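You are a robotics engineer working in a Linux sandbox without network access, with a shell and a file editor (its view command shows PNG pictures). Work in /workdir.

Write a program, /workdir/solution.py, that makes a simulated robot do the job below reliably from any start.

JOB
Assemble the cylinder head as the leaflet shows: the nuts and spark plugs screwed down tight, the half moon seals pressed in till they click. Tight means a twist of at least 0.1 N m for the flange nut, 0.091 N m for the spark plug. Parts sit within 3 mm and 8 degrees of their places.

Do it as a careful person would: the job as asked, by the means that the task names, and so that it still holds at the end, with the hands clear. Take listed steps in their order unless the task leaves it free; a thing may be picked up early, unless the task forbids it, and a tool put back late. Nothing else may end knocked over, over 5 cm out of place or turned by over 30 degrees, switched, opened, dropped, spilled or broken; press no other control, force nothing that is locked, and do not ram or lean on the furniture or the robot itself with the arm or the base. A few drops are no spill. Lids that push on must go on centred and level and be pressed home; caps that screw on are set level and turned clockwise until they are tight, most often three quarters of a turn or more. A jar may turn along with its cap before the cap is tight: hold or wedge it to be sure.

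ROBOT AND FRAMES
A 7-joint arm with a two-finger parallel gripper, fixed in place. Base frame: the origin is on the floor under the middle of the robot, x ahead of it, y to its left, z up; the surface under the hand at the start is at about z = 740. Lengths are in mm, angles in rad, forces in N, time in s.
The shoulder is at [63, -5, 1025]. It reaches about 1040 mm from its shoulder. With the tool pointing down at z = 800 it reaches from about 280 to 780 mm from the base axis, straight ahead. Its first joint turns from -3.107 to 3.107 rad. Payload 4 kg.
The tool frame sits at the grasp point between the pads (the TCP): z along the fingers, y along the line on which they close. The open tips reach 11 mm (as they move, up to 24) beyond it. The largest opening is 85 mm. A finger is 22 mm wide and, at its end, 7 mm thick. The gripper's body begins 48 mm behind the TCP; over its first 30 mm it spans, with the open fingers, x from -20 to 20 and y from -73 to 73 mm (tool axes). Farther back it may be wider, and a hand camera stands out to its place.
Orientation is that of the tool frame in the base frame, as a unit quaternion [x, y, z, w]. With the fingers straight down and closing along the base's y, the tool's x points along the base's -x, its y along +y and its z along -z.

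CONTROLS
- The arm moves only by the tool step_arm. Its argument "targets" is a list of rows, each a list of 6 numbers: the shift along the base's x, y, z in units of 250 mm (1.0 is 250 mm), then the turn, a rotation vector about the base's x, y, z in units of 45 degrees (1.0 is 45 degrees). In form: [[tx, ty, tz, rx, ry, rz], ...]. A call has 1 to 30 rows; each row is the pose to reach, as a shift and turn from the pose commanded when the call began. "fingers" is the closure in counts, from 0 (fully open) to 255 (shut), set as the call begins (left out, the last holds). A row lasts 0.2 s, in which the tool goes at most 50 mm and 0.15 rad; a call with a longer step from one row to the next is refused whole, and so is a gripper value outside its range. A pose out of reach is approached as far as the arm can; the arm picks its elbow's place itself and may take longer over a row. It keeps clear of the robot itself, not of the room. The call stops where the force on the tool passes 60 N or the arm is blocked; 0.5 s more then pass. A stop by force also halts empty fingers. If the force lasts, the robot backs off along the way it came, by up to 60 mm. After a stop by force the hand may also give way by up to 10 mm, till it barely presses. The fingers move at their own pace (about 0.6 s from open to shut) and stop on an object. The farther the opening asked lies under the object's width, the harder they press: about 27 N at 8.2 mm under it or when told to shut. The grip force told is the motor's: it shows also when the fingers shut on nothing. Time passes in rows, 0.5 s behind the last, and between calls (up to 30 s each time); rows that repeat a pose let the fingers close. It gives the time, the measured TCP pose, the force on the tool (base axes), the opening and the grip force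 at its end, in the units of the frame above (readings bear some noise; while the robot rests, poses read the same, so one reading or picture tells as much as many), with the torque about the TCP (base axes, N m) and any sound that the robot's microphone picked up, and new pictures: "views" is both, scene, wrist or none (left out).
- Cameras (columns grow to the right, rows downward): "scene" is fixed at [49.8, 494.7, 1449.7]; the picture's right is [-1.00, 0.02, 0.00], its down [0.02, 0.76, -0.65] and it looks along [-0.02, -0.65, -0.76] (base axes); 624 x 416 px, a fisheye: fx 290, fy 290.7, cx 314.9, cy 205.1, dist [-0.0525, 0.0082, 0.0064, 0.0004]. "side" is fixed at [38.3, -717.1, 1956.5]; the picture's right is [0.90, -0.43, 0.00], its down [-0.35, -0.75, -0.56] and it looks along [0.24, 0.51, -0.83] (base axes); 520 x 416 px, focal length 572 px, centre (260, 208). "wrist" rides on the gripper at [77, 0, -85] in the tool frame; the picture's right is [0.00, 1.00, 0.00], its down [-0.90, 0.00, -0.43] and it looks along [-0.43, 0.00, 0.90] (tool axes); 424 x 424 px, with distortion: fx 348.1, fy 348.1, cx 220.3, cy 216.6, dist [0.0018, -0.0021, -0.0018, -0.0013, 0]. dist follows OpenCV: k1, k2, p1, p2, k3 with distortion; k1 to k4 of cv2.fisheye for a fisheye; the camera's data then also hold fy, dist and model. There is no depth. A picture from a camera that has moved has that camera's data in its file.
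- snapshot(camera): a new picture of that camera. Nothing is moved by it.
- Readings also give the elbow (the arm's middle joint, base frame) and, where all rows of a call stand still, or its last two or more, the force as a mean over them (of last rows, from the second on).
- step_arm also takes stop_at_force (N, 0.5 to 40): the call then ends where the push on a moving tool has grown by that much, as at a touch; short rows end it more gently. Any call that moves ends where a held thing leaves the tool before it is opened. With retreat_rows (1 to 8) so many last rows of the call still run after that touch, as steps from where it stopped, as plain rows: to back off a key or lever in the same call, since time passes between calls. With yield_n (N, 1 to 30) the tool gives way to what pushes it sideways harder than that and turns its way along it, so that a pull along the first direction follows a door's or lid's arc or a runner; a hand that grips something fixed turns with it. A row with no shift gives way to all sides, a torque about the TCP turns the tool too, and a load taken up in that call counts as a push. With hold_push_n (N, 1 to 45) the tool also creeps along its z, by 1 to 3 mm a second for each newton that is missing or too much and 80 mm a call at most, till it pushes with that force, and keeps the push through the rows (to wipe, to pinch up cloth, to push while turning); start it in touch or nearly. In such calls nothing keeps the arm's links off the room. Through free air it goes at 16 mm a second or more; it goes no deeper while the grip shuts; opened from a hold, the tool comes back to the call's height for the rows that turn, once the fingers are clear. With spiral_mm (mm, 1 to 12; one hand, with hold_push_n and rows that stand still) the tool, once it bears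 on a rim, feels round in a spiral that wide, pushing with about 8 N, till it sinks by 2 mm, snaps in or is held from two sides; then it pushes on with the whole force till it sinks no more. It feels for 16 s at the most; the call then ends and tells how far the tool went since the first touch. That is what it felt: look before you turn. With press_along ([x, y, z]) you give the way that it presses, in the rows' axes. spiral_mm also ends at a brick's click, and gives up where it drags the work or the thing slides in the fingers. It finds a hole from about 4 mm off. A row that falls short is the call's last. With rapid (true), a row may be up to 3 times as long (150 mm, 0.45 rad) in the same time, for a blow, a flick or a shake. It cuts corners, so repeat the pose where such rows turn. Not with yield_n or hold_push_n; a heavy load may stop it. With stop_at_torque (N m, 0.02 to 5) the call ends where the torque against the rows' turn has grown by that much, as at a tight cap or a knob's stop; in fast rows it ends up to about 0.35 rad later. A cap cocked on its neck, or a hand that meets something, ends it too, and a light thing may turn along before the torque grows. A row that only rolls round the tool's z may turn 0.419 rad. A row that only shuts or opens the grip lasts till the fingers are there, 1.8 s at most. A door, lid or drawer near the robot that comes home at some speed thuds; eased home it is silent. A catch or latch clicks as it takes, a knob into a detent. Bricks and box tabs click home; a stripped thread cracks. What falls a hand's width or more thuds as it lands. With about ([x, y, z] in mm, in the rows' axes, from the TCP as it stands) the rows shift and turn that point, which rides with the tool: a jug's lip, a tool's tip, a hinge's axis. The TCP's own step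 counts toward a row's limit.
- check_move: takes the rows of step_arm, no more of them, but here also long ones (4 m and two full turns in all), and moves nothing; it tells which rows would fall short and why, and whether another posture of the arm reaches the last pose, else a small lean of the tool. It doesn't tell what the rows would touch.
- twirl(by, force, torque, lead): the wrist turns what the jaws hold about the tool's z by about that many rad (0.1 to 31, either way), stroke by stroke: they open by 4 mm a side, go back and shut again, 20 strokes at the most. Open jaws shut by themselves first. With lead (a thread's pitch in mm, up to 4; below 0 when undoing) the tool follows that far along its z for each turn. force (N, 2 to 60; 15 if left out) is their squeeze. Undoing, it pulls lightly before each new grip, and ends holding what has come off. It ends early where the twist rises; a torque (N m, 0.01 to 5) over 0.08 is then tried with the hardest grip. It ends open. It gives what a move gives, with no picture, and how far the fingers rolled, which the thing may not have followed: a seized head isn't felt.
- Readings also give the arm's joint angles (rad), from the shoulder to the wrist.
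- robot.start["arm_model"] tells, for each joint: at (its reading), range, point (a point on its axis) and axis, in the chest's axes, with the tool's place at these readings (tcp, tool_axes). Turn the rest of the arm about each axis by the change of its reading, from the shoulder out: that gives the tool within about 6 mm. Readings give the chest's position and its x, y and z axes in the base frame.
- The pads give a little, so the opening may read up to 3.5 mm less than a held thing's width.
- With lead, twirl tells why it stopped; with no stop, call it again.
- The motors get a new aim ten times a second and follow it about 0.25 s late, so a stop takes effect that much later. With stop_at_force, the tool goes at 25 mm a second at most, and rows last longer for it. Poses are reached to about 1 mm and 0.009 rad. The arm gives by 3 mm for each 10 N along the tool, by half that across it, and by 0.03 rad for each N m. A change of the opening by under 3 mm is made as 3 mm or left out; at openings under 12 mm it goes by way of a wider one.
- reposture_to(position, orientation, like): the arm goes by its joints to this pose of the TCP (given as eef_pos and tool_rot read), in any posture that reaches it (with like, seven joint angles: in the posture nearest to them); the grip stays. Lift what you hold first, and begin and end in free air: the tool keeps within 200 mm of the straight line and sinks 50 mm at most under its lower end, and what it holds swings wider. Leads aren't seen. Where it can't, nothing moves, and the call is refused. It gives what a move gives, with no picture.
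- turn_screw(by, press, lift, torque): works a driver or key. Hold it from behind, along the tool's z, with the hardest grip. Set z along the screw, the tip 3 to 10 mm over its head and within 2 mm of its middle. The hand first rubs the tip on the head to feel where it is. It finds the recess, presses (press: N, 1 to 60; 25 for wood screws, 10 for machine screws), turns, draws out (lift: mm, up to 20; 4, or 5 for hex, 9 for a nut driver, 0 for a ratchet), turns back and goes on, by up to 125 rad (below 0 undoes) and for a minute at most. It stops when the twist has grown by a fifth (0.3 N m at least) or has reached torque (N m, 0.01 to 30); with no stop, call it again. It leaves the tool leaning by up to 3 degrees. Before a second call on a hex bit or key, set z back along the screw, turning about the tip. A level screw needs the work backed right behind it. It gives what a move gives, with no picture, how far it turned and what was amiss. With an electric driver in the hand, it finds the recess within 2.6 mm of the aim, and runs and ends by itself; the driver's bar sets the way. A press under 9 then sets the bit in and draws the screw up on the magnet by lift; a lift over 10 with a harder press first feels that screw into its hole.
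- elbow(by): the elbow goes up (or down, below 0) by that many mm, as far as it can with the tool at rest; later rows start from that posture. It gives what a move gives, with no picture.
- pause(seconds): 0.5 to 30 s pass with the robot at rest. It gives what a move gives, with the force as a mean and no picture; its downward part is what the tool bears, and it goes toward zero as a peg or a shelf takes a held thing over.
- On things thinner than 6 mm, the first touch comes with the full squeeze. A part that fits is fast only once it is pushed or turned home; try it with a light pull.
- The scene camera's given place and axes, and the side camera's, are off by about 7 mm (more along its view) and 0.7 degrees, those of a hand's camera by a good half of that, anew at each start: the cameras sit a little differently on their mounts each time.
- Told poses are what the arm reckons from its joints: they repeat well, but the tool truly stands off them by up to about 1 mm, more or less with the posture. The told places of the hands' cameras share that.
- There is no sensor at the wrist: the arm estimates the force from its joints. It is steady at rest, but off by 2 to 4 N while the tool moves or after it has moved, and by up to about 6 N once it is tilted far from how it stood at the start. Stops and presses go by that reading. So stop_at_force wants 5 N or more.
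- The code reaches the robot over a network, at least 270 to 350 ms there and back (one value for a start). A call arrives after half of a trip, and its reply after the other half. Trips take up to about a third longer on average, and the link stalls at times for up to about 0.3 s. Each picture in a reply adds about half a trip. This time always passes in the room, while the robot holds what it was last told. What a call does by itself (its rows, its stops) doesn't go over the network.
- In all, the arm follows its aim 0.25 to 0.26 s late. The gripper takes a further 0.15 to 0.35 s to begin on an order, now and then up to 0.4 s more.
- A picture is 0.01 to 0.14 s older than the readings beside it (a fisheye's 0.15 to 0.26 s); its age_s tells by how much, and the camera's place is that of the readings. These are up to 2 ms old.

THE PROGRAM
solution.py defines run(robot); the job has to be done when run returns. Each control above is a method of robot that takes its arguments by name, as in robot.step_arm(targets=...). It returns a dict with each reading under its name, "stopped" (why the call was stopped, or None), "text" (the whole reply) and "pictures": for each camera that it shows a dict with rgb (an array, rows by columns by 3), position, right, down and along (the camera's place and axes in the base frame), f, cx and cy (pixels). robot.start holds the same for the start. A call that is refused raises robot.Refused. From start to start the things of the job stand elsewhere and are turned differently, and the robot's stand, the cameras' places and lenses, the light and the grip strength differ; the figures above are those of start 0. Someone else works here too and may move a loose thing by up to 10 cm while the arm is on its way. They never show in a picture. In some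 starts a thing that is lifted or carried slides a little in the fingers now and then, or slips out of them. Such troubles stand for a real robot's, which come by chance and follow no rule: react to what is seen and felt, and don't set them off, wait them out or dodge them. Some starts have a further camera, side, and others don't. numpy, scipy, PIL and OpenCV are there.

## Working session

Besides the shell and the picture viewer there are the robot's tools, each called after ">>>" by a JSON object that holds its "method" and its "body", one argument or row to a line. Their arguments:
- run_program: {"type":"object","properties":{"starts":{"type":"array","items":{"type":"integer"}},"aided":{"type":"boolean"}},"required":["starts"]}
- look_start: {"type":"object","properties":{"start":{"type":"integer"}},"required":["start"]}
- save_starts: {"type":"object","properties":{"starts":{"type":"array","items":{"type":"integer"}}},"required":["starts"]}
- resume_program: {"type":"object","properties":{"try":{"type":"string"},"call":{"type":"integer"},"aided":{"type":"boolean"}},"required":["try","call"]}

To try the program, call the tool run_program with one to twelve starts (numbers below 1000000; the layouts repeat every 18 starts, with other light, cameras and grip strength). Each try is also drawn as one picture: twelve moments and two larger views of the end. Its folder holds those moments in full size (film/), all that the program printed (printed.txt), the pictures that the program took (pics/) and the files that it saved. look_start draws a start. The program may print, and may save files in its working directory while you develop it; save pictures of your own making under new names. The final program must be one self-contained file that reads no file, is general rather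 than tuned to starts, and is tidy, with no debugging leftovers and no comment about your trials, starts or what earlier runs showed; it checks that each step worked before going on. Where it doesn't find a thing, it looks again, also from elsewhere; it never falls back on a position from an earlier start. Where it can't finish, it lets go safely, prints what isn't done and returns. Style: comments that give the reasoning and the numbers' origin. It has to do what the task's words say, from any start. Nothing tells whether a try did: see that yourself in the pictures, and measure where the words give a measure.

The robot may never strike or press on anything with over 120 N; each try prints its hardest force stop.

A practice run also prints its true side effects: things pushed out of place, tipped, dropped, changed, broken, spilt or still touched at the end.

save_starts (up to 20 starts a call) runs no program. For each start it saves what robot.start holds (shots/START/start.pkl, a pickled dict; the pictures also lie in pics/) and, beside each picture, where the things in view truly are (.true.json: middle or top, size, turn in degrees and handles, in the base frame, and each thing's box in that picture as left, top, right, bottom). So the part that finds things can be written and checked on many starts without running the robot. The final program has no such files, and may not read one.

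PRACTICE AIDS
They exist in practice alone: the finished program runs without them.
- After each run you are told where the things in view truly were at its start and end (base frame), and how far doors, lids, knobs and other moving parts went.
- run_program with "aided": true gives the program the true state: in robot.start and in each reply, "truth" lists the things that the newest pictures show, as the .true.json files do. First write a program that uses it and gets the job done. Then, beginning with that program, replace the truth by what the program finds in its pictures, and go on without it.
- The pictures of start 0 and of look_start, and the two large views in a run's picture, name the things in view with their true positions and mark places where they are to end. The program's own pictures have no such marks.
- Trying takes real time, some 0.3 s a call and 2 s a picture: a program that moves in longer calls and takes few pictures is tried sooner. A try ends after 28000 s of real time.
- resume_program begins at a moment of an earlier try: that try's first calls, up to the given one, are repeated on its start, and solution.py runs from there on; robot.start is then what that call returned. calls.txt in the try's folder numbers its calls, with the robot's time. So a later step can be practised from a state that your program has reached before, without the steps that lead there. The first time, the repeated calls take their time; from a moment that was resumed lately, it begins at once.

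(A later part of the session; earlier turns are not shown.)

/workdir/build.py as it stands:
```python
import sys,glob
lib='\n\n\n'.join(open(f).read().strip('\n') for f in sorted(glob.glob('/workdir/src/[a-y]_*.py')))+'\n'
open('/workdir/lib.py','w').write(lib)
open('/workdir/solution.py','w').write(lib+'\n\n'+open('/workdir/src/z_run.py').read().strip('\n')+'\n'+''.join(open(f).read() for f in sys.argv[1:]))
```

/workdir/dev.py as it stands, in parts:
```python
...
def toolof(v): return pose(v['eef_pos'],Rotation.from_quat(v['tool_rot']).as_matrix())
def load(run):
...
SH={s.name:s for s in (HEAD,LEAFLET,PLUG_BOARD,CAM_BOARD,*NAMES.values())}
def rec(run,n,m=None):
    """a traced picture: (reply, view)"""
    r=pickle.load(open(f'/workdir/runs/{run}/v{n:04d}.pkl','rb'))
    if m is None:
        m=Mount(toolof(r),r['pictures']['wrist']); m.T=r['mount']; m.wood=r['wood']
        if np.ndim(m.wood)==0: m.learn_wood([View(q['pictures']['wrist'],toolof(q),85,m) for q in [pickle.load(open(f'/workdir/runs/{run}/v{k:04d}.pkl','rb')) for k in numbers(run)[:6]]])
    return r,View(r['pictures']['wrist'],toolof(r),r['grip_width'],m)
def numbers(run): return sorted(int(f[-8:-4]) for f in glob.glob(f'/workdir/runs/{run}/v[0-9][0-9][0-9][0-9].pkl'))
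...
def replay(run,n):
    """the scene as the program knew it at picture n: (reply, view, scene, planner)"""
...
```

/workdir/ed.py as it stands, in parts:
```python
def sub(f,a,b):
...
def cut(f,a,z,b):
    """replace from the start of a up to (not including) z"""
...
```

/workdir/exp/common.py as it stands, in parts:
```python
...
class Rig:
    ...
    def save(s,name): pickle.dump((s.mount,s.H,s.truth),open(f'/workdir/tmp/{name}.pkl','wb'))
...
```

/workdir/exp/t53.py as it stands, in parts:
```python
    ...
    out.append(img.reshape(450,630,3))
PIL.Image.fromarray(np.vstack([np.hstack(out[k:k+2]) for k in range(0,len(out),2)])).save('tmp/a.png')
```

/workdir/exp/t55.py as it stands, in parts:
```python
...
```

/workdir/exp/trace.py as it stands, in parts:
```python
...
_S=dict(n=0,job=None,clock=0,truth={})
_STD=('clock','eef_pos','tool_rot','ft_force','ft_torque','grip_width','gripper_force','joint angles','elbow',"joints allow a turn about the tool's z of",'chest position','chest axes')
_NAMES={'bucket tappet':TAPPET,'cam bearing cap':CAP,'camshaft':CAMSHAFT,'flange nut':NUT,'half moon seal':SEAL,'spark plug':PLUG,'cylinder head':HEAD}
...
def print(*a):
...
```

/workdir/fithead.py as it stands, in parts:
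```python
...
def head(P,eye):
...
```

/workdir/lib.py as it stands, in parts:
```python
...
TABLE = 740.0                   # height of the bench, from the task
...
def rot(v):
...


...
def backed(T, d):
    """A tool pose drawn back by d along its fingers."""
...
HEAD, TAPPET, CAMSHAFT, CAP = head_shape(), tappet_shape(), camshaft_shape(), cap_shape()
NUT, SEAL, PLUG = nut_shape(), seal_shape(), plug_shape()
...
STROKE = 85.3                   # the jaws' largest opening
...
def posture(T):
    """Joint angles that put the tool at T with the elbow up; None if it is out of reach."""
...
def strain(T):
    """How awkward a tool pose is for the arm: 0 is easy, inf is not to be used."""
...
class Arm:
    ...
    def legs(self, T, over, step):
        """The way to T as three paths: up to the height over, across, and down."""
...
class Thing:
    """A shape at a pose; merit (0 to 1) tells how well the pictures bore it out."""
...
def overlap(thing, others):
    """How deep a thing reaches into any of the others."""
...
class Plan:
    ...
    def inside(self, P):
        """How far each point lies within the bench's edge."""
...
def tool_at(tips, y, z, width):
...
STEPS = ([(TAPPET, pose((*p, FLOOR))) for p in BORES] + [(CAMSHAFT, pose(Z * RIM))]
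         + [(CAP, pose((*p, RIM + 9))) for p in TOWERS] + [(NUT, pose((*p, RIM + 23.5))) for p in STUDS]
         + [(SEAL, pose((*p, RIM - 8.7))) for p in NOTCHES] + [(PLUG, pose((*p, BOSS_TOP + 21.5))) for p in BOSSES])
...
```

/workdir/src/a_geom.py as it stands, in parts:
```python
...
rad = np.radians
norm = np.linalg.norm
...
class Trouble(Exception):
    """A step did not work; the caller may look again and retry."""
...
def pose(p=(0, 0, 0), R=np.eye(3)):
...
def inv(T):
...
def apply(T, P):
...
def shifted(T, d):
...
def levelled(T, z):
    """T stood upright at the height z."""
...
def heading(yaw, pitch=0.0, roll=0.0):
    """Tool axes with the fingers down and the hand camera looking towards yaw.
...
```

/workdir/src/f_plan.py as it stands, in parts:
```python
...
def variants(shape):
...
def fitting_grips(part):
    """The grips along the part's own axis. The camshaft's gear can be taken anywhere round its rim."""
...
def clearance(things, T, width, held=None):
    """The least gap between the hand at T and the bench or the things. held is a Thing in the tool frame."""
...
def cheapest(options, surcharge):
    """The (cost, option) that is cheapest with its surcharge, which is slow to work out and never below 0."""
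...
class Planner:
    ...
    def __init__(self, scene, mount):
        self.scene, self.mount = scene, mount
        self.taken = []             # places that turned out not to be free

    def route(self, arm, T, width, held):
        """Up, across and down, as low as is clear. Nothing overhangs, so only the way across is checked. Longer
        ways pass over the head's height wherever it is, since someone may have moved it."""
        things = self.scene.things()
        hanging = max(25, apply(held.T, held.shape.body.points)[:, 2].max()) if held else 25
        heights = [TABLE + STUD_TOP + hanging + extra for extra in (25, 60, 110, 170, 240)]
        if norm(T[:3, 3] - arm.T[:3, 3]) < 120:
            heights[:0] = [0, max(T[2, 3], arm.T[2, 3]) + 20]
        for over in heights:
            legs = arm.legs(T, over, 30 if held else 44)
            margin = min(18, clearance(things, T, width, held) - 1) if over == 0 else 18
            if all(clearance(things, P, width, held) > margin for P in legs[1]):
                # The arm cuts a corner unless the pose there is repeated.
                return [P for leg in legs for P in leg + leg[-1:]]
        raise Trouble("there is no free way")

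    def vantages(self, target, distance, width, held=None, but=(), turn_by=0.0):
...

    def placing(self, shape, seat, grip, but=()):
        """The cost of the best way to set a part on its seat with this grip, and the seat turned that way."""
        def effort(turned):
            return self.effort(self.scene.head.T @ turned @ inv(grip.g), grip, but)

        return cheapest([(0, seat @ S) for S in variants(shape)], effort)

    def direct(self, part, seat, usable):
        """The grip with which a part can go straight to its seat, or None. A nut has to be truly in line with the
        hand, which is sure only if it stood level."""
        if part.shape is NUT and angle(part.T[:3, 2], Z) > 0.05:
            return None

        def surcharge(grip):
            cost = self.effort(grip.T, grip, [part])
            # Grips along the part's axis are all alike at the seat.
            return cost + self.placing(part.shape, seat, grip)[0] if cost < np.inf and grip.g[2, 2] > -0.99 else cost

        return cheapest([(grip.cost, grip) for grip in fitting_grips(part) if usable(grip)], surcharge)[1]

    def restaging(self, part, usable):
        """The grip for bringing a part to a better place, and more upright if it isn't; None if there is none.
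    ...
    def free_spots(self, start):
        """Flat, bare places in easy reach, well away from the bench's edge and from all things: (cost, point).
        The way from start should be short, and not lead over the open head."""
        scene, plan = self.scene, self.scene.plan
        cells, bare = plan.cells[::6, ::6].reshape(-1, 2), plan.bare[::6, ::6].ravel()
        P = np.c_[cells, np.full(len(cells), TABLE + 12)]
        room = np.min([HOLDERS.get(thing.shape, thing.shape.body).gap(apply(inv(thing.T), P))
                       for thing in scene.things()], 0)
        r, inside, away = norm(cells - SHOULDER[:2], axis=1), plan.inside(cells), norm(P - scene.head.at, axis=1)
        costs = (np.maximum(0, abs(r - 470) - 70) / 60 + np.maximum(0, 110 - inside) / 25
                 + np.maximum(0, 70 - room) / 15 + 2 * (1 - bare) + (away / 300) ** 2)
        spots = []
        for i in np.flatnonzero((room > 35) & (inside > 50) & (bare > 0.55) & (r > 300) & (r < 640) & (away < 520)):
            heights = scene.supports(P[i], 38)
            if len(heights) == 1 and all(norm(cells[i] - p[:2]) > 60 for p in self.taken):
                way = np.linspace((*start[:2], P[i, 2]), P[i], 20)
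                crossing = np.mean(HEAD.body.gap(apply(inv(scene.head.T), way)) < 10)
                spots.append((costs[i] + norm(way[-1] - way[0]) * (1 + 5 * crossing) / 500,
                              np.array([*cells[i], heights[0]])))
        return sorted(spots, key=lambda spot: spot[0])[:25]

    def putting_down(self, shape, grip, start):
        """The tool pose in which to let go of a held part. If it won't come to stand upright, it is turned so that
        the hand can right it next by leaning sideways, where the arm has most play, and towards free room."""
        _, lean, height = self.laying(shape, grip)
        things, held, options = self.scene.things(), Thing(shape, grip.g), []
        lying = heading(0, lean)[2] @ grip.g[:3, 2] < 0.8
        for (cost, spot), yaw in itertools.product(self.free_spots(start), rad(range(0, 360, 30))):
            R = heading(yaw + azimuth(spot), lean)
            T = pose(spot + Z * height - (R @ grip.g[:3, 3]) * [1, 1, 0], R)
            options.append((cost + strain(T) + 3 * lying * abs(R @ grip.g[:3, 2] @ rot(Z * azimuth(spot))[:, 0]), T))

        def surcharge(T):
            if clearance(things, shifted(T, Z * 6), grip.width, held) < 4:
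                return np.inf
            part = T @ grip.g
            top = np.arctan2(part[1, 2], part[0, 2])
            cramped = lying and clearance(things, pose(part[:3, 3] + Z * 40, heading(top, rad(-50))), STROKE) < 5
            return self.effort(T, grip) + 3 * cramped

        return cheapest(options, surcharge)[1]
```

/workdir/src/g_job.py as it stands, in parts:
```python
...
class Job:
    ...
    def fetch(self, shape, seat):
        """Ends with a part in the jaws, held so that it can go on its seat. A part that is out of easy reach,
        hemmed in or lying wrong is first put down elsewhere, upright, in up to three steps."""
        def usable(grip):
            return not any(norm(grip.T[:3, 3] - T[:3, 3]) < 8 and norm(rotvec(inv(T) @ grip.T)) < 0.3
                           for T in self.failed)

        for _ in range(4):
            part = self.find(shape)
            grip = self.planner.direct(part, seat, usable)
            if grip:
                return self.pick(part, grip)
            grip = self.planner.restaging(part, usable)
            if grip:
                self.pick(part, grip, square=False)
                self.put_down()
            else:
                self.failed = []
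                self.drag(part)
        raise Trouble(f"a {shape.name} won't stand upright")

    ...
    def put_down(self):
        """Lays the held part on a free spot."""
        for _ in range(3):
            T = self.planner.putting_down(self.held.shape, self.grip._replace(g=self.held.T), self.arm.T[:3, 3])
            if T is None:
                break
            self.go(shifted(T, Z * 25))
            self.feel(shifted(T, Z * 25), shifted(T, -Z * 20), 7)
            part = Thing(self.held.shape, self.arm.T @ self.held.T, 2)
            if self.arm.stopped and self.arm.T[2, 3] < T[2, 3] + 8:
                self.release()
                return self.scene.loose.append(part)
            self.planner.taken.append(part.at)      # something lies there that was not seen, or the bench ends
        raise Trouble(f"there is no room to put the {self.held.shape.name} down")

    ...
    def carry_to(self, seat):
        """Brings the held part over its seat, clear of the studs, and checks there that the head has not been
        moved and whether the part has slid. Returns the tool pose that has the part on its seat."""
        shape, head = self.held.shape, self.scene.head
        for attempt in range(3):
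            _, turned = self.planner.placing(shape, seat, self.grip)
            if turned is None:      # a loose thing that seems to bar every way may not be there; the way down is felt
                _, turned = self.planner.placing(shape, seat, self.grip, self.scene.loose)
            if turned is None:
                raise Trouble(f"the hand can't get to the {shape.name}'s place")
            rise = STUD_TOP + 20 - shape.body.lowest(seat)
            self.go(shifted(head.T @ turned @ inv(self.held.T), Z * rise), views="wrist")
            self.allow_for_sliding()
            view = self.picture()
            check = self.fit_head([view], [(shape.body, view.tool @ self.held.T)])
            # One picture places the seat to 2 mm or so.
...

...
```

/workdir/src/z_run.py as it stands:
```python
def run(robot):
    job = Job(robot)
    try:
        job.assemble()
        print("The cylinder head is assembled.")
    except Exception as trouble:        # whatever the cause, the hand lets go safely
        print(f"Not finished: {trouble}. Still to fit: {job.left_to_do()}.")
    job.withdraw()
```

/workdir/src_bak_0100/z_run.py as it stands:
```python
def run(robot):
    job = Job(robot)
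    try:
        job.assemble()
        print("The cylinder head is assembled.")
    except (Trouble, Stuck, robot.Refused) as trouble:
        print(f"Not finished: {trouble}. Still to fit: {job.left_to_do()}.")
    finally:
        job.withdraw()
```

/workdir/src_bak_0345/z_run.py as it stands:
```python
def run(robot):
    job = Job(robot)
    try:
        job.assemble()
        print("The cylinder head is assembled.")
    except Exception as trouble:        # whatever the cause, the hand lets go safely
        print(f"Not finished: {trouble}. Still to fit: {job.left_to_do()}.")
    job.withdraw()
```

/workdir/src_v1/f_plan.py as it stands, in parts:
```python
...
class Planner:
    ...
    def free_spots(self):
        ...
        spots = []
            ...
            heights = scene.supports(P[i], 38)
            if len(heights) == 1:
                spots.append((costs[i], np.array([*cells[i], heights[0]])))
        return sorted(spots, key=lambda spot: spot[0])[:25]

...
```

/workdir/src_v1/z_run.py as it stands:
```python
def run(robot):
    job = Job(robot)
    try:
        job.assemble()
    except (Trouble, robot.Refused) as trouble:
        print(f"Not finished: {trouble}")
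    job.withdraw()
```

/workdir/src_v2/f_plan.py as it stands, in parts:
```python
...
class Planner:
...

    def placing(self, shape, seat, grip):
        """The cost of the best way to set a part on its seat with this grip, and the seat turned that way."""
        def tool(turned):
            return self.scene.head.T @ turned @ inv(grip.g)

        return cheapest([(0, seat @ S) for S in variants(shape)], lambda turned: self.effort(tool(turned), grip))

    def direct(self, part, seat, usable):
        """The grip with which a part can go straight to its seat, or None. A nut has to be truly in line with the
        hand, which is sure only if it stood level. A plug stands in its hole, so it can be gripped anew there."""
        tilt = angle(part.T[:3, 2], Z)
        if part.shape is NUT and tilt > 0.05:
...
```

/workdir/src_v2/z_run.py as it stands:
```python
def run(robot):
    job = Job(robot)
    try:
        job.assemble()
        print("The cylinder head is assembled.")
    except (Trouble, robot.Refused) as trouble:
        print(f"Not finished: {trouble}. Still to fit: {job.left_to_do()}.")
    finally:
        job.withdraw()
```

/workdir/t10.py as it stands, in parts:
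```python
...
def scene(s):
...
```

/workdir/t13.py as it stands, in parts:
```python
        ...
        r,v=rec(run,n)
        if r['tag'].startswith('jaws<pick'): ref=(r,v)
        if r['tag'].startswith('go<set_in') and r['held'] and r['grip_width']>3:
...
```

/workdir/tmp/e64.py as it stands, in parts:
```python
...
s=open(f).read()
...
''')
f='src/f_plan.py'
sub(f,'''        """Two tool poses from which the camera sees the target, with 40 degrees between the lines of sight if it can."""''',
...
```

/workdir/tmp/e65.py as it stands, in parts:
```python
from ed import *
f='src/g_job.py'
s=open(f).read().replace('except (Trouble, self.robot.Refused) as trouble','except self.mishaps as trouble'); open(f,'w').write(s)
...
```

```bash
cd /workdir && cat > tmp/e1.py <<'EOF'
from ed import *
sub('src/f_plan.py','''        self.taken = []             # places that turned out not to be free
''','''        self.shunned = []           # places that turned out to be no good for putting a part down
''')
sub('src/f_plan.py','''            if len(heights) == 1 and all(norm(cells[i] - p[:2]) > 60 for p in self.taken):
''','''            if len(heights) == 1:
''')
sub('src/f_plan.py','''                spots.append((costs[i] + norm(way[-1] - way[0]) * (1 + 5 * crossing) / 500,
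                              np.array([*cells[i], heights[0]])))
''','''                costs[i] += norm(way[-1] - way[0]) * (1 + 5 * crossing) / 500
                costs[i] += 8 * sum(norm(cells[i] - p[:2]) < 60 for p in self.shunned)
                spots.append((costs[i], np.array([*cells[i], heights[0]])))
''')
sub('src/f_plan.py','''        """The tool pose in which to let go of a held part. If it won't come to stand upright, it is turned so that
        the hand can right it next by leaning sideways, where the arm has most play, and towards free room."""''','''        """The tool pose in which to let go of a held part, such that it can be taken again. If it won't come to
        stand upright, it is turned so that the hand can right it next by leaning sideways, where the arm has most
        play, and towards free room."""''')
sub('src/f_plan.py','''            top = np.arctan2(part[1, 2], part[0, 2])
            cramped = lying and clearance(things, pose(part[:3, 3] + Z * 40, heading(top, rad(-50))), STROKE) < 5
            return self.effort(T, grip) + 3 * cramped
''','''            if lying:
                top = np.arctan2(part[1, 2], part[0, 2])
                again = 3 * (clearance(things, pose(part[:3, 3] + Z * 40, heading(top, rad(-50))), STROKE) < 5)
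            else:
                grips = fitting_grips(Thing(shape, part if shape is CAMSHAFT else levelled(part, part[2, 3])))
                again = min(6, cheapest([(g.cost, g) for g in grips], lambda g: self.effort(g.T, g))[0])
            return self.effort(T, grip) + again
''')
cut('src/f_plan.py','    def placing(self, shape, seat, grip, but=()):','    def direct(','''    def placing(self, shape, seat, grip):
        """The cost of the best way to set a part on its seat with this grip, and the seat turned that way.
        A loose thing that seems to bar every way may not be there; the way down is felt."""
        def effort(turned):
            T = self.scene.head.T @ turned @ inv(grip.g)
            cost = self.effort(T, grip)
            return cost if cost < np.inf else 10 + self.effort(T, grip, self.scene.loose)

        return cheapest([(0, seat @ S) for S in variants(shape)], effort)

''')
sub('src/g_job.py','''            if turned is None:      # a loose thing that seems to bar every way may not be there; the way down is felt
                _, turned = self.planner.placing(shape, seat, self.grip, self.scene.loose)
''','')
sub('src/g_job.py','self.planner.taken.append(part.at)      # something','self.planner.shunned.append(part.at)    # something')
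sub('src/g_job.py','''            grip = self.planner.restaging(part, usable)
''','''            if part.T[2, 2] > 0.99:     # it stands upright, so its place is at fault
                self.planner.shunned.append(part.at)
            grip = self.planner.restaging(part, usable)
''')
EOF
./py tmp/e1.py && python build.py exp/trace.py && grep -n "def levelled" -A8 src/a_geom.py && time ./py exp/t55.py 039_start43 037_start28 038_start37 036_start23 | head -30
```

```text
92:def levelled(T, z):
93-    """T stood upright at the height z."""
94-    return pose((*T[:2, 3], z), align(T[:3, 2], Z) @ T[:3, :3])
95-
96-
97-def heading(yaw, pitch=0.0, roll=0.0):
98-    """Tool axes with the fingers down and the hand camera looking towards yaw.
99-
100-    pitch leans the fingers that way too (it lifts the camera), roll leans them sideways."""
039_start43 105 bearing cap from [-417. -125.] old [ -86. -157.] new [-347.   92.   38.] inside 120.0 r 567.0
039_start43 116 bearing cap from [-425. -112.] old [ -62. -160.] new [-348.   91.   30.] inside 120.0 r 567.0
039_start43 126 bearing cap from [ -60. -157.] old [ -63. -159.] new [265. -75.  37.] inside 218.0 r 427.0
039_start43 136 bearing cap from [ -65. -160.] old [ -64. -160.] new [314. -81.  38.] inside 220.0 r 448.0
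039_start43 146 bearing cap from [ -65. -160.] old [ -65. -160.] new [307. -83.  37.] inside 222.0 r 447.0
039_start43 157 bearing cap from [ -64. -160.] old [ -64. -160.] new [314. -81.  37.] inside 219.0 r 448.0
039_start43 167 bearing cap from [ -65. -161.] old [ -65. -160.] new [308. -84.  37.] inside 223.0 r 448.0
039_start43 177 bearing cap from [ -64. -160.] old [ -64. -160.] new [314. -81.  37.] inside 219.0 r 447.0
039_start43 187 bearing cap from [ -64. -160.] old [ -64. -159.] new [308. -83.  37.] inside 222.0 r 447.0
039_start43 198 bearing cap from [ -64. -159.] old [ -64. -160.] new [260. -77.  37.] inside 221.0 r 428.0
039_start43 208 bearing cap from [ -64. -160.] old [ -64. -160.] new [260. -77.  38.] inside 221.0 r 428.0
039_start43 218 bearing cap from [ -64. -160.] old [ -64. -160.] new [314. -80.  37.] inside 218.0 r 447.0
039_start43 228 bearing cap from [ -65. -161.] old [ -65. -160.] new [315. -80.  37.] inside 219.0 r 447.0
039_start43 239 bearing cap from [ -64. -160.] old [ -64. -159.] new [313. -80.  38.] inside 219.0 r 447.0
039_start43 249 bearing cap from [ -65. -160.] old [ -65. -160.] new [307. -83.  38.] inside 222.0 r 447.0
039_start43 259 bearing cap from [ -65. -159.] old [ -64. -160.] new [259. -77.  37.] inside 221.0 r 428.0
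039_start43 269 bearing cap from [ -64. -160.] old [ -64. -160.] new [307. -83.  37.] inside 222.0 r 447.0
039_start43 280 bearing cap from [ -66. -160.] old [ -65. -160.] new [307. -83.  38.] inside 222.0 r 447.0
039_start43 290 bearing cap from [ -65. -161.] old [ -64. -160.] new [308. -83.  37.] inside 222.0 r 448.0
039_start43 300 bearing cap from [ -64. -160.] old [ -64. -160.] new [266. -76.  37.] inside 220.0 r 429.0
039_start43 310 bearing cap from [ -64. -160.] old [ -64. -160.] new [259. -77.  37.] inside 221.0 r 428.0
039_start43 321 bearing cap from [ -64. -160.] old [ -64. -160.] new [314. -81.  37.] inside 219.0 r 447.0
039_start43 331 bearing cap from [ -64. -160.] old [ -65. -160.] new [267. -75.  37.] inside 219.0 r 429.0
039_start43 341 bearing cap from [ -65. -160.] old [ -64. -160.] new [308. -83.  37.] inside 222.0 r 447.0
039_start43 351 bearing cap from [ -64. -160.] old [ -64. -160.] new [267. -75.  37.] inside 219.0 r 428.0
039_start43 362 bearing cap from [ -65. -159.] old [ -64. -160.] new [266. -76.  37.] inside 220.0 r 429.0
039_start43 372 bearing cap from [ -64. -159.] old [ -64. -159.] new [260. -76.  38.] inside 221.0 r 428.0
039_start43 382 bearing cap from [ -64. -161.] old [ -65. -160.] new [308. -83.  37.] inside 222.0 r 447.0
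039_start43 392 bearing cap from [ -65. -160.] old [ -64. -160.] new [260. -77.  38.] inside 221.0 r 428.0
039_start43 403 bearing cap from [ -65. -160.] old [ -64. -160.] new [315. -80.  38.] inside 219.0 r 447.0
real	1m26.090s
user	1m32.837s
sys	0m0.344s
```

```bash
cd /workdir && cat src/a_geom.py | sed -n 1,160p
```

```text
"""Assembles the cylinder head: tappets, camshaft, bearing caps, flange nuts, half moon seals, spark plugs.

Everything is found with the hand camera, by fitting the edges of solid models to its pictures. A survey maps the
bench and calibrates the camera on the head. Then, for each part in the leaflet's order, the robot measures it from
close by, picks it (first standing it up elsewhere if it lies wrong), feels it into its seat, fastens it and looks
whether it is there. Whatever goes wrong, it looks afresh and goes on from what it sees.
"""
import collections
import functools
import itertools

import cv2
import numpy as np
from scipy.spatial import ConvexHull
from scipy.spatial.transform import Rotation

# ---------------------------------------------------------------- geometry
# Lengths in mm, angles in rad. A pose is a 4 x 4 matrix in the base frame.

X, Y, Z = np.eye(3)
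rad = np.radians
norm = np.linalg.norm
TABLE = 740.0                   # height of the bench, from the task


class Trouble(Exception):
    """A step did not work; the caller may look again and retry."""


class Stuck(Exception):
    """There is nothing left to try."""


def unit(v):
    v = np.asarray(v, float)
    return v / (norm(v, axis=-1, keepdims=True) + 1e-12)


def wrap(a):
    return (a + np.pi) % (2 * np.pi) - np.pi


def rot(v):
    return Rotation.from_rotvec(v).as_matrix()


def rotvec(R):
    return Rotation.from_matrix(R[:3, :3]).as_rotvec()


def angle(a, b):
    return float(np.arccos(np.clip(unit(a) @ unit(b), -1, 1)))


def align(a, b):
    """The shortest turn that takes direction a to direction b."""
    return rot(unit(np.cross(a, b)) * angle(a, b))


def pose(p=(0, 0, 0), R=np.eye(3)):
    T = np.eye(4)
    T[:3, :3], T[:3, 3] = R, p
    return T


def turn(v):
    return pose(R=rot(v))


def inv(T):
    return pose(-T[:3, :3].T @ T[:3, 3], T[:3, :3].T)


def apply(T, P):
    return np.asarray(P, float) @ T[:3, :3].T + T[:3, 3]


def shifted(T, d):
    return pose(T[:3, 3] + d, T[:3, :3])


def backed(T, d):
    """A tool pose drawn back by d along its fingers."""
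    return shifted(T, -d * T[:3, 2])


def nudged(T, x):
    """T shifted by x[:3] and turned by x[3:6], both in its own axes."""
    return T @ pose(x[:3], rot(x[3:6]))


def levelled(T, z):
    """T stood upright at the height z."""
    return pose((*T[:2, 3], z), align(T[:3, 2], Z) @ T[:3, :3])


def heading(yaw, pitch=0.0, roll=0.0):
    """Tool axes with the fingers down and the hand camera looking towards yaw.

    pitch leans the fingers that way too (it lifts the camera), roll leans them sideways."""
    return rot(Z * yaw) @ rot(-Y * pitch) @ rot(X * roll) @ np.diag([-1.0, 1, -1])


def box(xs, ys, zs):
    return np.array(list(itertools.product(xs, ys, zs)), float)


def ring(centre, r, n, u=X, v=Y, start=0.0, end=2 * np.pi):
    t = np.linspace(start, end, n, endpoint=end - start < 6.28)[:, None]
    return np.asarray(centre, float) + r * (np.cos(t) * u + np.sin(t) * v)


def drum(a, b, r, n=12):
    """The corners of an n-sided cylinder from a to b."""
    R = align(Z, np.subtract(b, a))
    return np.vstack([ring(c, r, n, R[:, 0], R[:, 1]) for c in (a, b)])


class Body:
    """A solid made of convex pieces, each given by its corners."""

    def __init__(self, pieces):
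        self.pieces = pieces
        planes, points = [], []
        for corners in pieces:
            hull = ConvexHull(corners)
            faces = hull.equations
            planes.append(faces[np.unique(faces.round(3), axis=0, return_index=True)[1]])
            # Points along the creases stand for the piece when two bodies are tested for contact.
            for i, k in zip(*np.nonzero(hull.neighbors > np.arange(len(faces))[:, None])):
                if faces[i, :3] @ faces[hull.neighbors[i, k], :3] < 0.99:
                    a, b = corners[np.delete(hull.simplices[i], k)]
                    points.append(np.linspace(a, b, 2 + int(np.sqrt(norm(b - a)) * 0.7)))
        self.planes = np.vstack(planes)
        self.firsts = np.cumsum([0] + [len(p) for p in planes[:-1]])
        self.points = np.unique(np.vstack(points).round(2), axis=0)
        self.radius = norm(self.points, axis=1).max()

    def gap(self, P):
        """Distance from each point to the body (a lower bound; below 0 inside)."""
        return np.maximum.reduceat(self.planes[:, :3] @ P.T + self.planes[:, 3:], self.firsts).min(0)

    def lowest(self, T):
        """The height of the body's lowest point at the pose T."""
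        return (self.points @ T[2, :3]).min() + T[2, 3]

    def hides(self, P, eye, skin=0.4):
        """Whether the body, less its skin, lies between each point and the eye."""
        at_point = self.planes[:, :3] @ P.T + self.planes[:, 3:] + skin
        slope = self.planes[:, :3] @ (eye - P).T
        cross = -at_point / np.where(abs(slope) < 1e-9, 1e-9, slope)
        enter = np.maximum.reduceat(np.where(slope < 0, cross, 0), self.firsts)
        leave = np.minimum.reduceat(np.where(slope >= 0, cross, 1), self.firsts)
        return (np.maximum(enter, 0) < np.minimum(leave, 1)).any(0)
```

```bash
cd /workdir && cat > exp/t56.py <<'EOF'
# how much room the hand has for a nut on the floor of the cam box
import sys; sys.path.insert(0,'exp')
from dev import *
from scipy.optimize import minimize
H=pose(Z*TABLE)
things=[Thing(HEAD,H)]+[Thing(s,H@T) for s,T in STEPS[:7]]
def room(p,x,opening,depth):
    yaw,a,b,sh=x
    a,b,sh=np.clip(a,-.6,.6),np.clip(b,-.35,.35),np.clip(sh,-7,7)
    R=rot(Z*yaw)@rot(Y*a)@rot(X*b)@np.diag([-1.,1,-1])
    T=tool_at(p+R[:,2]*depth+R[:,0]*sh,R[:,1],R[:,2],13)
    return min(clearance(things,T,opening),clearance(things,backed(T,12),opening))
side=int(sys.argv[1]); opening=int(sys.argv[2]); depth=float(sys.argv[3])
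xs=list(range(12,60,7))+list(range(93,140,7))
print('     ',*[f'{x:5d}' for x in xs])
for y in (37,31,25,19,12,0):
    row=[]
    for x in xs:
        p=np.array([x,y*side,TABLE+80.])
        if overlap(Thing(NUT,pose(p)),things)>1: row.append('    .'); continue
        G=[(yaw,a,b,sh) for yaw in rad(range(0,180,30)) for a in (-.4,0,.4) for b in (-.25,0,.25) for sh in (-6,0,6)]
        G.sort(key=lambda g:-room(p,g,opening,depth))
        best=max(-minimize(lambda g:-room(p,g,opening,depth),g,method='Nelder-Mead',options=dict(maxfev=80,initial_simplex=np.array(g)+np.vstack([np.zeros(4),np.diag([.2,.15,.1,2])]))).fun for g in G[:2])
        row.append(f'{best:5.1f}')
    print(f'{y*side:5d}',*row,flush=True)
EOF
(timeout 570 ./py exp/t56.py 1 19 -1.5 > tmp/o1.txt 2>&1 &  timeout 570 ./py exp/t56.py -1 19 -1.5 > tmp/o2.txt 2>&1; wait); cat tmp/o1.txt tmp/o2.txt
```

```text
         12    19    26    33    40    47    54    93   100   107   114   121   128   135
   37  -1.0  -0.2   0.3  -0.7  -1.0  -1.0  -1.4  -2.2  -1.0   3.1   4.2   3.7   1.9  -2.3
   31   0.3  -1.7   1.2   1.2   1.2   0.7  -2.4  -1.4  -0.0   3.1   4.0   3.3   2.4  -0.2
   25   0.1   0.4   0.8   0.8   0.9  -0.0  -2.9  -1.3  -1.3   3.1   3.9   3.2   2.5   2.4
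   19  -2.3  -0.3  -0.1  -0.0     .     .     .  -3.2     .     .   2.9   2.7   2.4   2.5
   12  -2.3  -1.4  -1.8     .     .     .     .     .     .     .     .   3.0   2.4   2.7
    0   0.2   0.2     .     .     .     .     .     .     .     .     .     .   2.4   2.4
         12    19    26    33    40    47    54    93   100   107   114   121   128   135
  -37  -1.1  -0.3   0.7  -0.2  -1.6  -1.6  -1.6  -2.2  -1.0   2.6   2.6   2.5   1.9  -1.6
  -31   0.3  -1.7   1.5   2.0   1.9   0.1  -1.8  -1.4  -1.4   2.6   2.6   2.6   2.3  -0.2
  -25   0.0   0.3   0.8  -0.2  -1.3  -1.3  -1.3  -2.7   0.2   2.6   2.4   1.8   2.5   2.4
  -19  -2.3  -0.1   0.1  -0.4     .     .     .  -3.3     .     .   1.4   2.5   2.4   2.5
  -12  -2.3  -1.5  -1.8     .     .     .     .     .     .     .     .   2.4   2.4   2.4
    0   0.2   0.2     .     .     .     .     .     .     .     .     .     .   2.4   2.4
```

```bash
cd /workdir && cat > tmp/e1.py <<'EOF'
from ed import *
sub('src/f_plan.py','''            if all(clearance(things, P, width, held) > margin for P in legs[1]):
                # The arm cuts a corner unless the pose there is repeated.
                return [P for leg in legs for P in leg + leg[-1:]]
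        raise Trouble("there is no free way")
''','''            for across in (self.detours(legs[1]) if held and held.shape is not CAMSHAFT else []) + [legs[1]]:
                if all(clearance(things, P, width, held) > margin for P in across):
                    # The arm cuts a corner unless the pose there is repeated.
                    return [P for leg in (legs[0], across, legs[2]) for P in leg + leg[-1:]]
        raise Trouble("there is no free way")

    def detours(self, path):
        """Up to three safer ways to carry a part than this path, by one or two points 40 mm off the cam box.
        Little that falls into that box can be got out again, and nothing that falls off the bench."""
        def risk(points):
            p = apply(inv(H), points)
            danger = np.maximum(np.min([175 - abs(p[:, 0]), 72 - abs(p[:, 1])], 0) / 20,
                                1 - self.scene.plan.inside(points) / 120).clip(0, 1)
            return norm(np.diff(points, axis=0), axis=1) @ (1 + 10 * danger[1:])

        H, given = self.scene.head.T, np.array([P[:3, 3] for P in path])
        x, y, z = apply(inv(H), given[-1])
        stops = apply(H, np.vstack([box((-195, x, 195), (-95, 95), [z]), box((-195, 195), [y], [z])]))
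        ways = [np.array([given[0], *via, given[-1]]) for n in (1, 2) for via in itertools.permutations(stops, n)]
        found = []
        for way in sorted(ways, key=lambda way: risk(resampled(way, 10)))[:3]:
            if risk(resampled(way, 10)) < 0.85 * risk(resampled(given, 10)):
                points = resampled(way, min(30, norm(np.diff(way, axis=0), axis=1).sum() / len(path)))
                turns = Slerp(np.linspace(0, 1, len(path)), Rotation.from_matrix([P[:3, :3] for P in path]))
                found.append([pose(*P) for P in zip(points, turns(np.linspace(0, 1, len(points))).as_matrix())])
        return [way for way in found if all(strain(P) < np.inf for P in way)]
''')
sub('src/a_geom.py','from scipy.spatial.transform import Rotation','from scipy.spatial.transform import Rotation, Slerp')
sub('src/a_geom.py','''def box(xs, ys, zs):''','''def resampled(corners, step):
    """Points along a chain of corners, a step apart at the most."""
    return np.vstack([corners[0]] + [np.linspace(a, b, int(norm(b - a) / step) + 2)[1:]
                                     for a, b in zip(corners, corners[1:])])


def box(xs, ys, zs):''')
EOF
./py tmp/e1.py && python build.py exp/trace.py && cat > exp/t57.py <<'EOF'
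# the carrying ways, replayed and drawn
import sys,re; sys.path.insert(0,'exp')
from dev import *
import PIL.Image
class A(Arm):
    def __init__(s,T): s.T=T; q=posture(T); s.joints=q
out=[]
for run in sys.argv[1:]:
    img=np.full((420,620,3),255,np.uint8); first=True
    px=lambda p:tuple(np.round(np.array([310,210])+np.array([1,-1])*np.array(p[:2])*0.6).astype(int))
    prev=None
    for n in numbers(run):
        r=pickle.load(open(f'runs/{run}/v{n:04d}.pkl','rb'))
        if r['tag'].startswith('go<carry_to') and prev and prev['tag'].startswith('jaws<pick') and r['held']:
            _,v,sc,pl=replay(run,n); B=inv(sc.head.T)
            if first:
                first=False
                P=np.array([(x,y,0) for y in (210-np.arange(420))/0.6 for x in (np.arange(620)-310)/0.6]); ins=sc.plan.inside(apply(sc.head.T,P)).reshape(420,620)
                img[ins<0]=(200,200,200)
                for t in [sc.head]+sc.furniture:
                    for c in t.shape.body.pieces[:2]: cv2.polylines(img,[cv2.convexHull(np.array([px(p) for p in apply(B@t.T,c)]))],True,(0,0,0))
            held=Thing(SH[r['held'][0]],r['held'][1]); t0=time.time()
            path=pl.route(A(shifted(toolof(prev),Z*30)),toolof(r),r['grip_width'],held)
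            col={'tappet':(0,0,255),'flange nut':(255,0,0),'bearing cap':(0,160,0),'half moon seal':(160,0,160),'spark plug':(0,160,160),'camshaft':(90,90,90)}[held.shape.name]
            cv2.polylines(img,[np.array([px(apply(B,P[:3,3])) for P in path])],False,col,1,cv2.LINE_AA)
            print(run,n,held.shape.name,len(path),f'{max(P[2,3] for P in path)-TABLE:.0f}',f'{time.time()-t0:.1f}s',end='; ')
        prev=r
    print(); out.append(img)
PIL.Image.fromarray(np.vstack([np.hstack(out[k:k+2]) for k in range(0,len(out),2)])).save('tmp/a.png')
EOF
./py exp/t57.py 038_start32 038_start35 038_start37 038_start38 038_start49 037_start29 | sed -E 's/03._start[0-9]+ //g'
```

```text
24 tappet 17 189 0.0s; 37 tappet 21 188 0.0s; 50 tappet 29 189 0.1s; 63 tappet 27 188 0.1s; 81 camshaft 22 215 0.0s; 99 bearing cap 25 175 0.1s; 125 bearing cap 37 174 0.1s; 142 flange nut 11 179 0.0s; 152 flange nut 24 177 0.1s; 169 flange nut 25 178 0.1s; 196 flange nut 18 178 0.1s; 213 flange nut 26 178 0.1s; 245 half moon seal 30 181 0.1s; 263 half moon seal 27 181 0.1s; 285 spark plug 18 207 0.1s; 300 spark plug 20 207 0.1s; 
24 tappet 20 189 0.1s; 37 tappet 25 188 0.1s; 50 tappet 26 189 0.1s; 63 tappet 27 188 0.1s; 80 camshaft 21 215 0.0s; 108 bearing cap 28 175 0.1s; 122 bearing cap 20 175 0.1s; 139 flange nut 26 177 0.1s; 156 flange nut 31 178 0.1s; 174 flange nut 22 177 0.1s; 201 flange nut 18 178 0.1s; 234 half moon seal 19 181 0.1s; 252 half moon seal 34 180 0.1s; 276 spark plug 18 206 0.1s; 293 spark plug 19 207 0.1s; 
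24 tappet 21 188 0.0s; 41 tappet 21 187 0.0s; 55 tappet 25 189 0.1s; 68 tappet 26 188 0.1s; 85 camshaft 23 214 0.1s; 124 bearing cap 32 174 0.1s; 137 bearing cap 20 174 0.1s; 165 flange nut 15 177 0.1s; 182 flange nut 19 177 0.1s; 220 flange nut 29 178 0.1s; 248 flange nut 23 177 0.1s; 279 half moon seal 19 180 0.1s; 298 half moon seal 22 181 0.1s; 320 spark plug 18 206 0.1s; 335 spark plug 22 206 0.1s; 
24 tappet 16 188 0.0s; 38 tappet 19 188 0.0s; 51 tappet 24 189 0.1s; 64 tappet 25 188 0.1s; 82 camshaft 16 214 0.0s; 101 bearing cap 32 174 0.1s; 115 bearing cap 34 174 0.1s; 132 flange nut 28 177 0.1s; 160 flange nut 15 177 0.1s; 187 flange nut 15 177 0.1s; 204 flange nut 18 178 0.1s; 225 half moon seal 22 181 0.1s; 253 half moon seal 18 181 0.1s; 276 spark plug 17 206 0.0s; 291 spark plug 24 206 0.1s; 
25 tappet 18 189 0.0s; 38 tappet 10 188 0.0s; 48 tappet 25 188 0.1s; 70 tappet 28 188 0.1s; 83 tappet 28 188 0.1s; 100 camshaft 21 214 0.0s; 118 bearing cap 25 175 0.1s; 131 bearing cap 22 175 0.1s; 148 flange nut 31 177 0.1s; 165 flange nut 27 177 0.1s; 183 flange nut 23 178 0.1s; 200 flange nut 26 177 0.1s; 232 half moon seal 24 181 0.1s; 260 half moon seal 30 181 0.1s; 283 spark plug 18 206 0.1s; 298 spark plug 23 207 0.1s; 
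24 tappet 17 188 0.0s; 37 tappet 23 189 0.1s; 50 tappet 28 189 0.1s; 63 tappet 27 188 0.1s; 80 camshaft 20 215 0.0s; 110 bearing cap 39 175 0.1s; 123 bearing cap 24 175 0.1s; 140 flange nut 27 177 0.1s; 157 flange nut 33 177 0.1s; 174 flange nut 13 177 0.0s; 192 flange nut 26 178 0.1s; 213 half moon seal 23 180 0.1s; 241 half moon seal 31 181 0.1s; 264 spark plug 20 206 0.1s; 279 spark plug 22 207 0.1s; 
```

```bash
cd /workdir && ls && wc -l src/*.py && cat build.py
```

```text
__pycache__
arm0.py
base.py
build.py
crops.py
dev.py
ed.py
exp
fithead.py
fitlib.py
fitparts.py
hands.py
lg.sh
lib.py
mosaic.py
ov.py
ov.txt
pics
py
runs
shots
solution.py
src
src_bak_0100
src_bak_0345
src_v1
src_v2
start0
t1.py
t10.py
t11.py
t12.py
t13.py
t2.py
t3.py
t4.py
t5.py
t6.py
t7.py
t8.py
t9.py
tmp
viz.py
where.py
   162 src/a_geom.py
   199 src/b_models.py
   229 src/c_vision.py
   141 src/d_arm.py
   513 src/e_scene.py
   335 src/f_plan.py
   520 src/g_job.py
     8 src/z_run.py
  2107 total
import sys,glob
lib='\n\n\n'.join(open(f).read().strip('\n') for f in sorted(glob.glob('/workdir/src/[a-y]_*.py')))+'\n'
open('/workdir/lib.py','w').write(lib)
open('/workdir/solution.py','w').write(lib+'\n\n'+open('/workdir/src/z_run.py').read().strip('\n')+'\n'+''.join(open(f).read() for f in sys.argv[1:]))
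```

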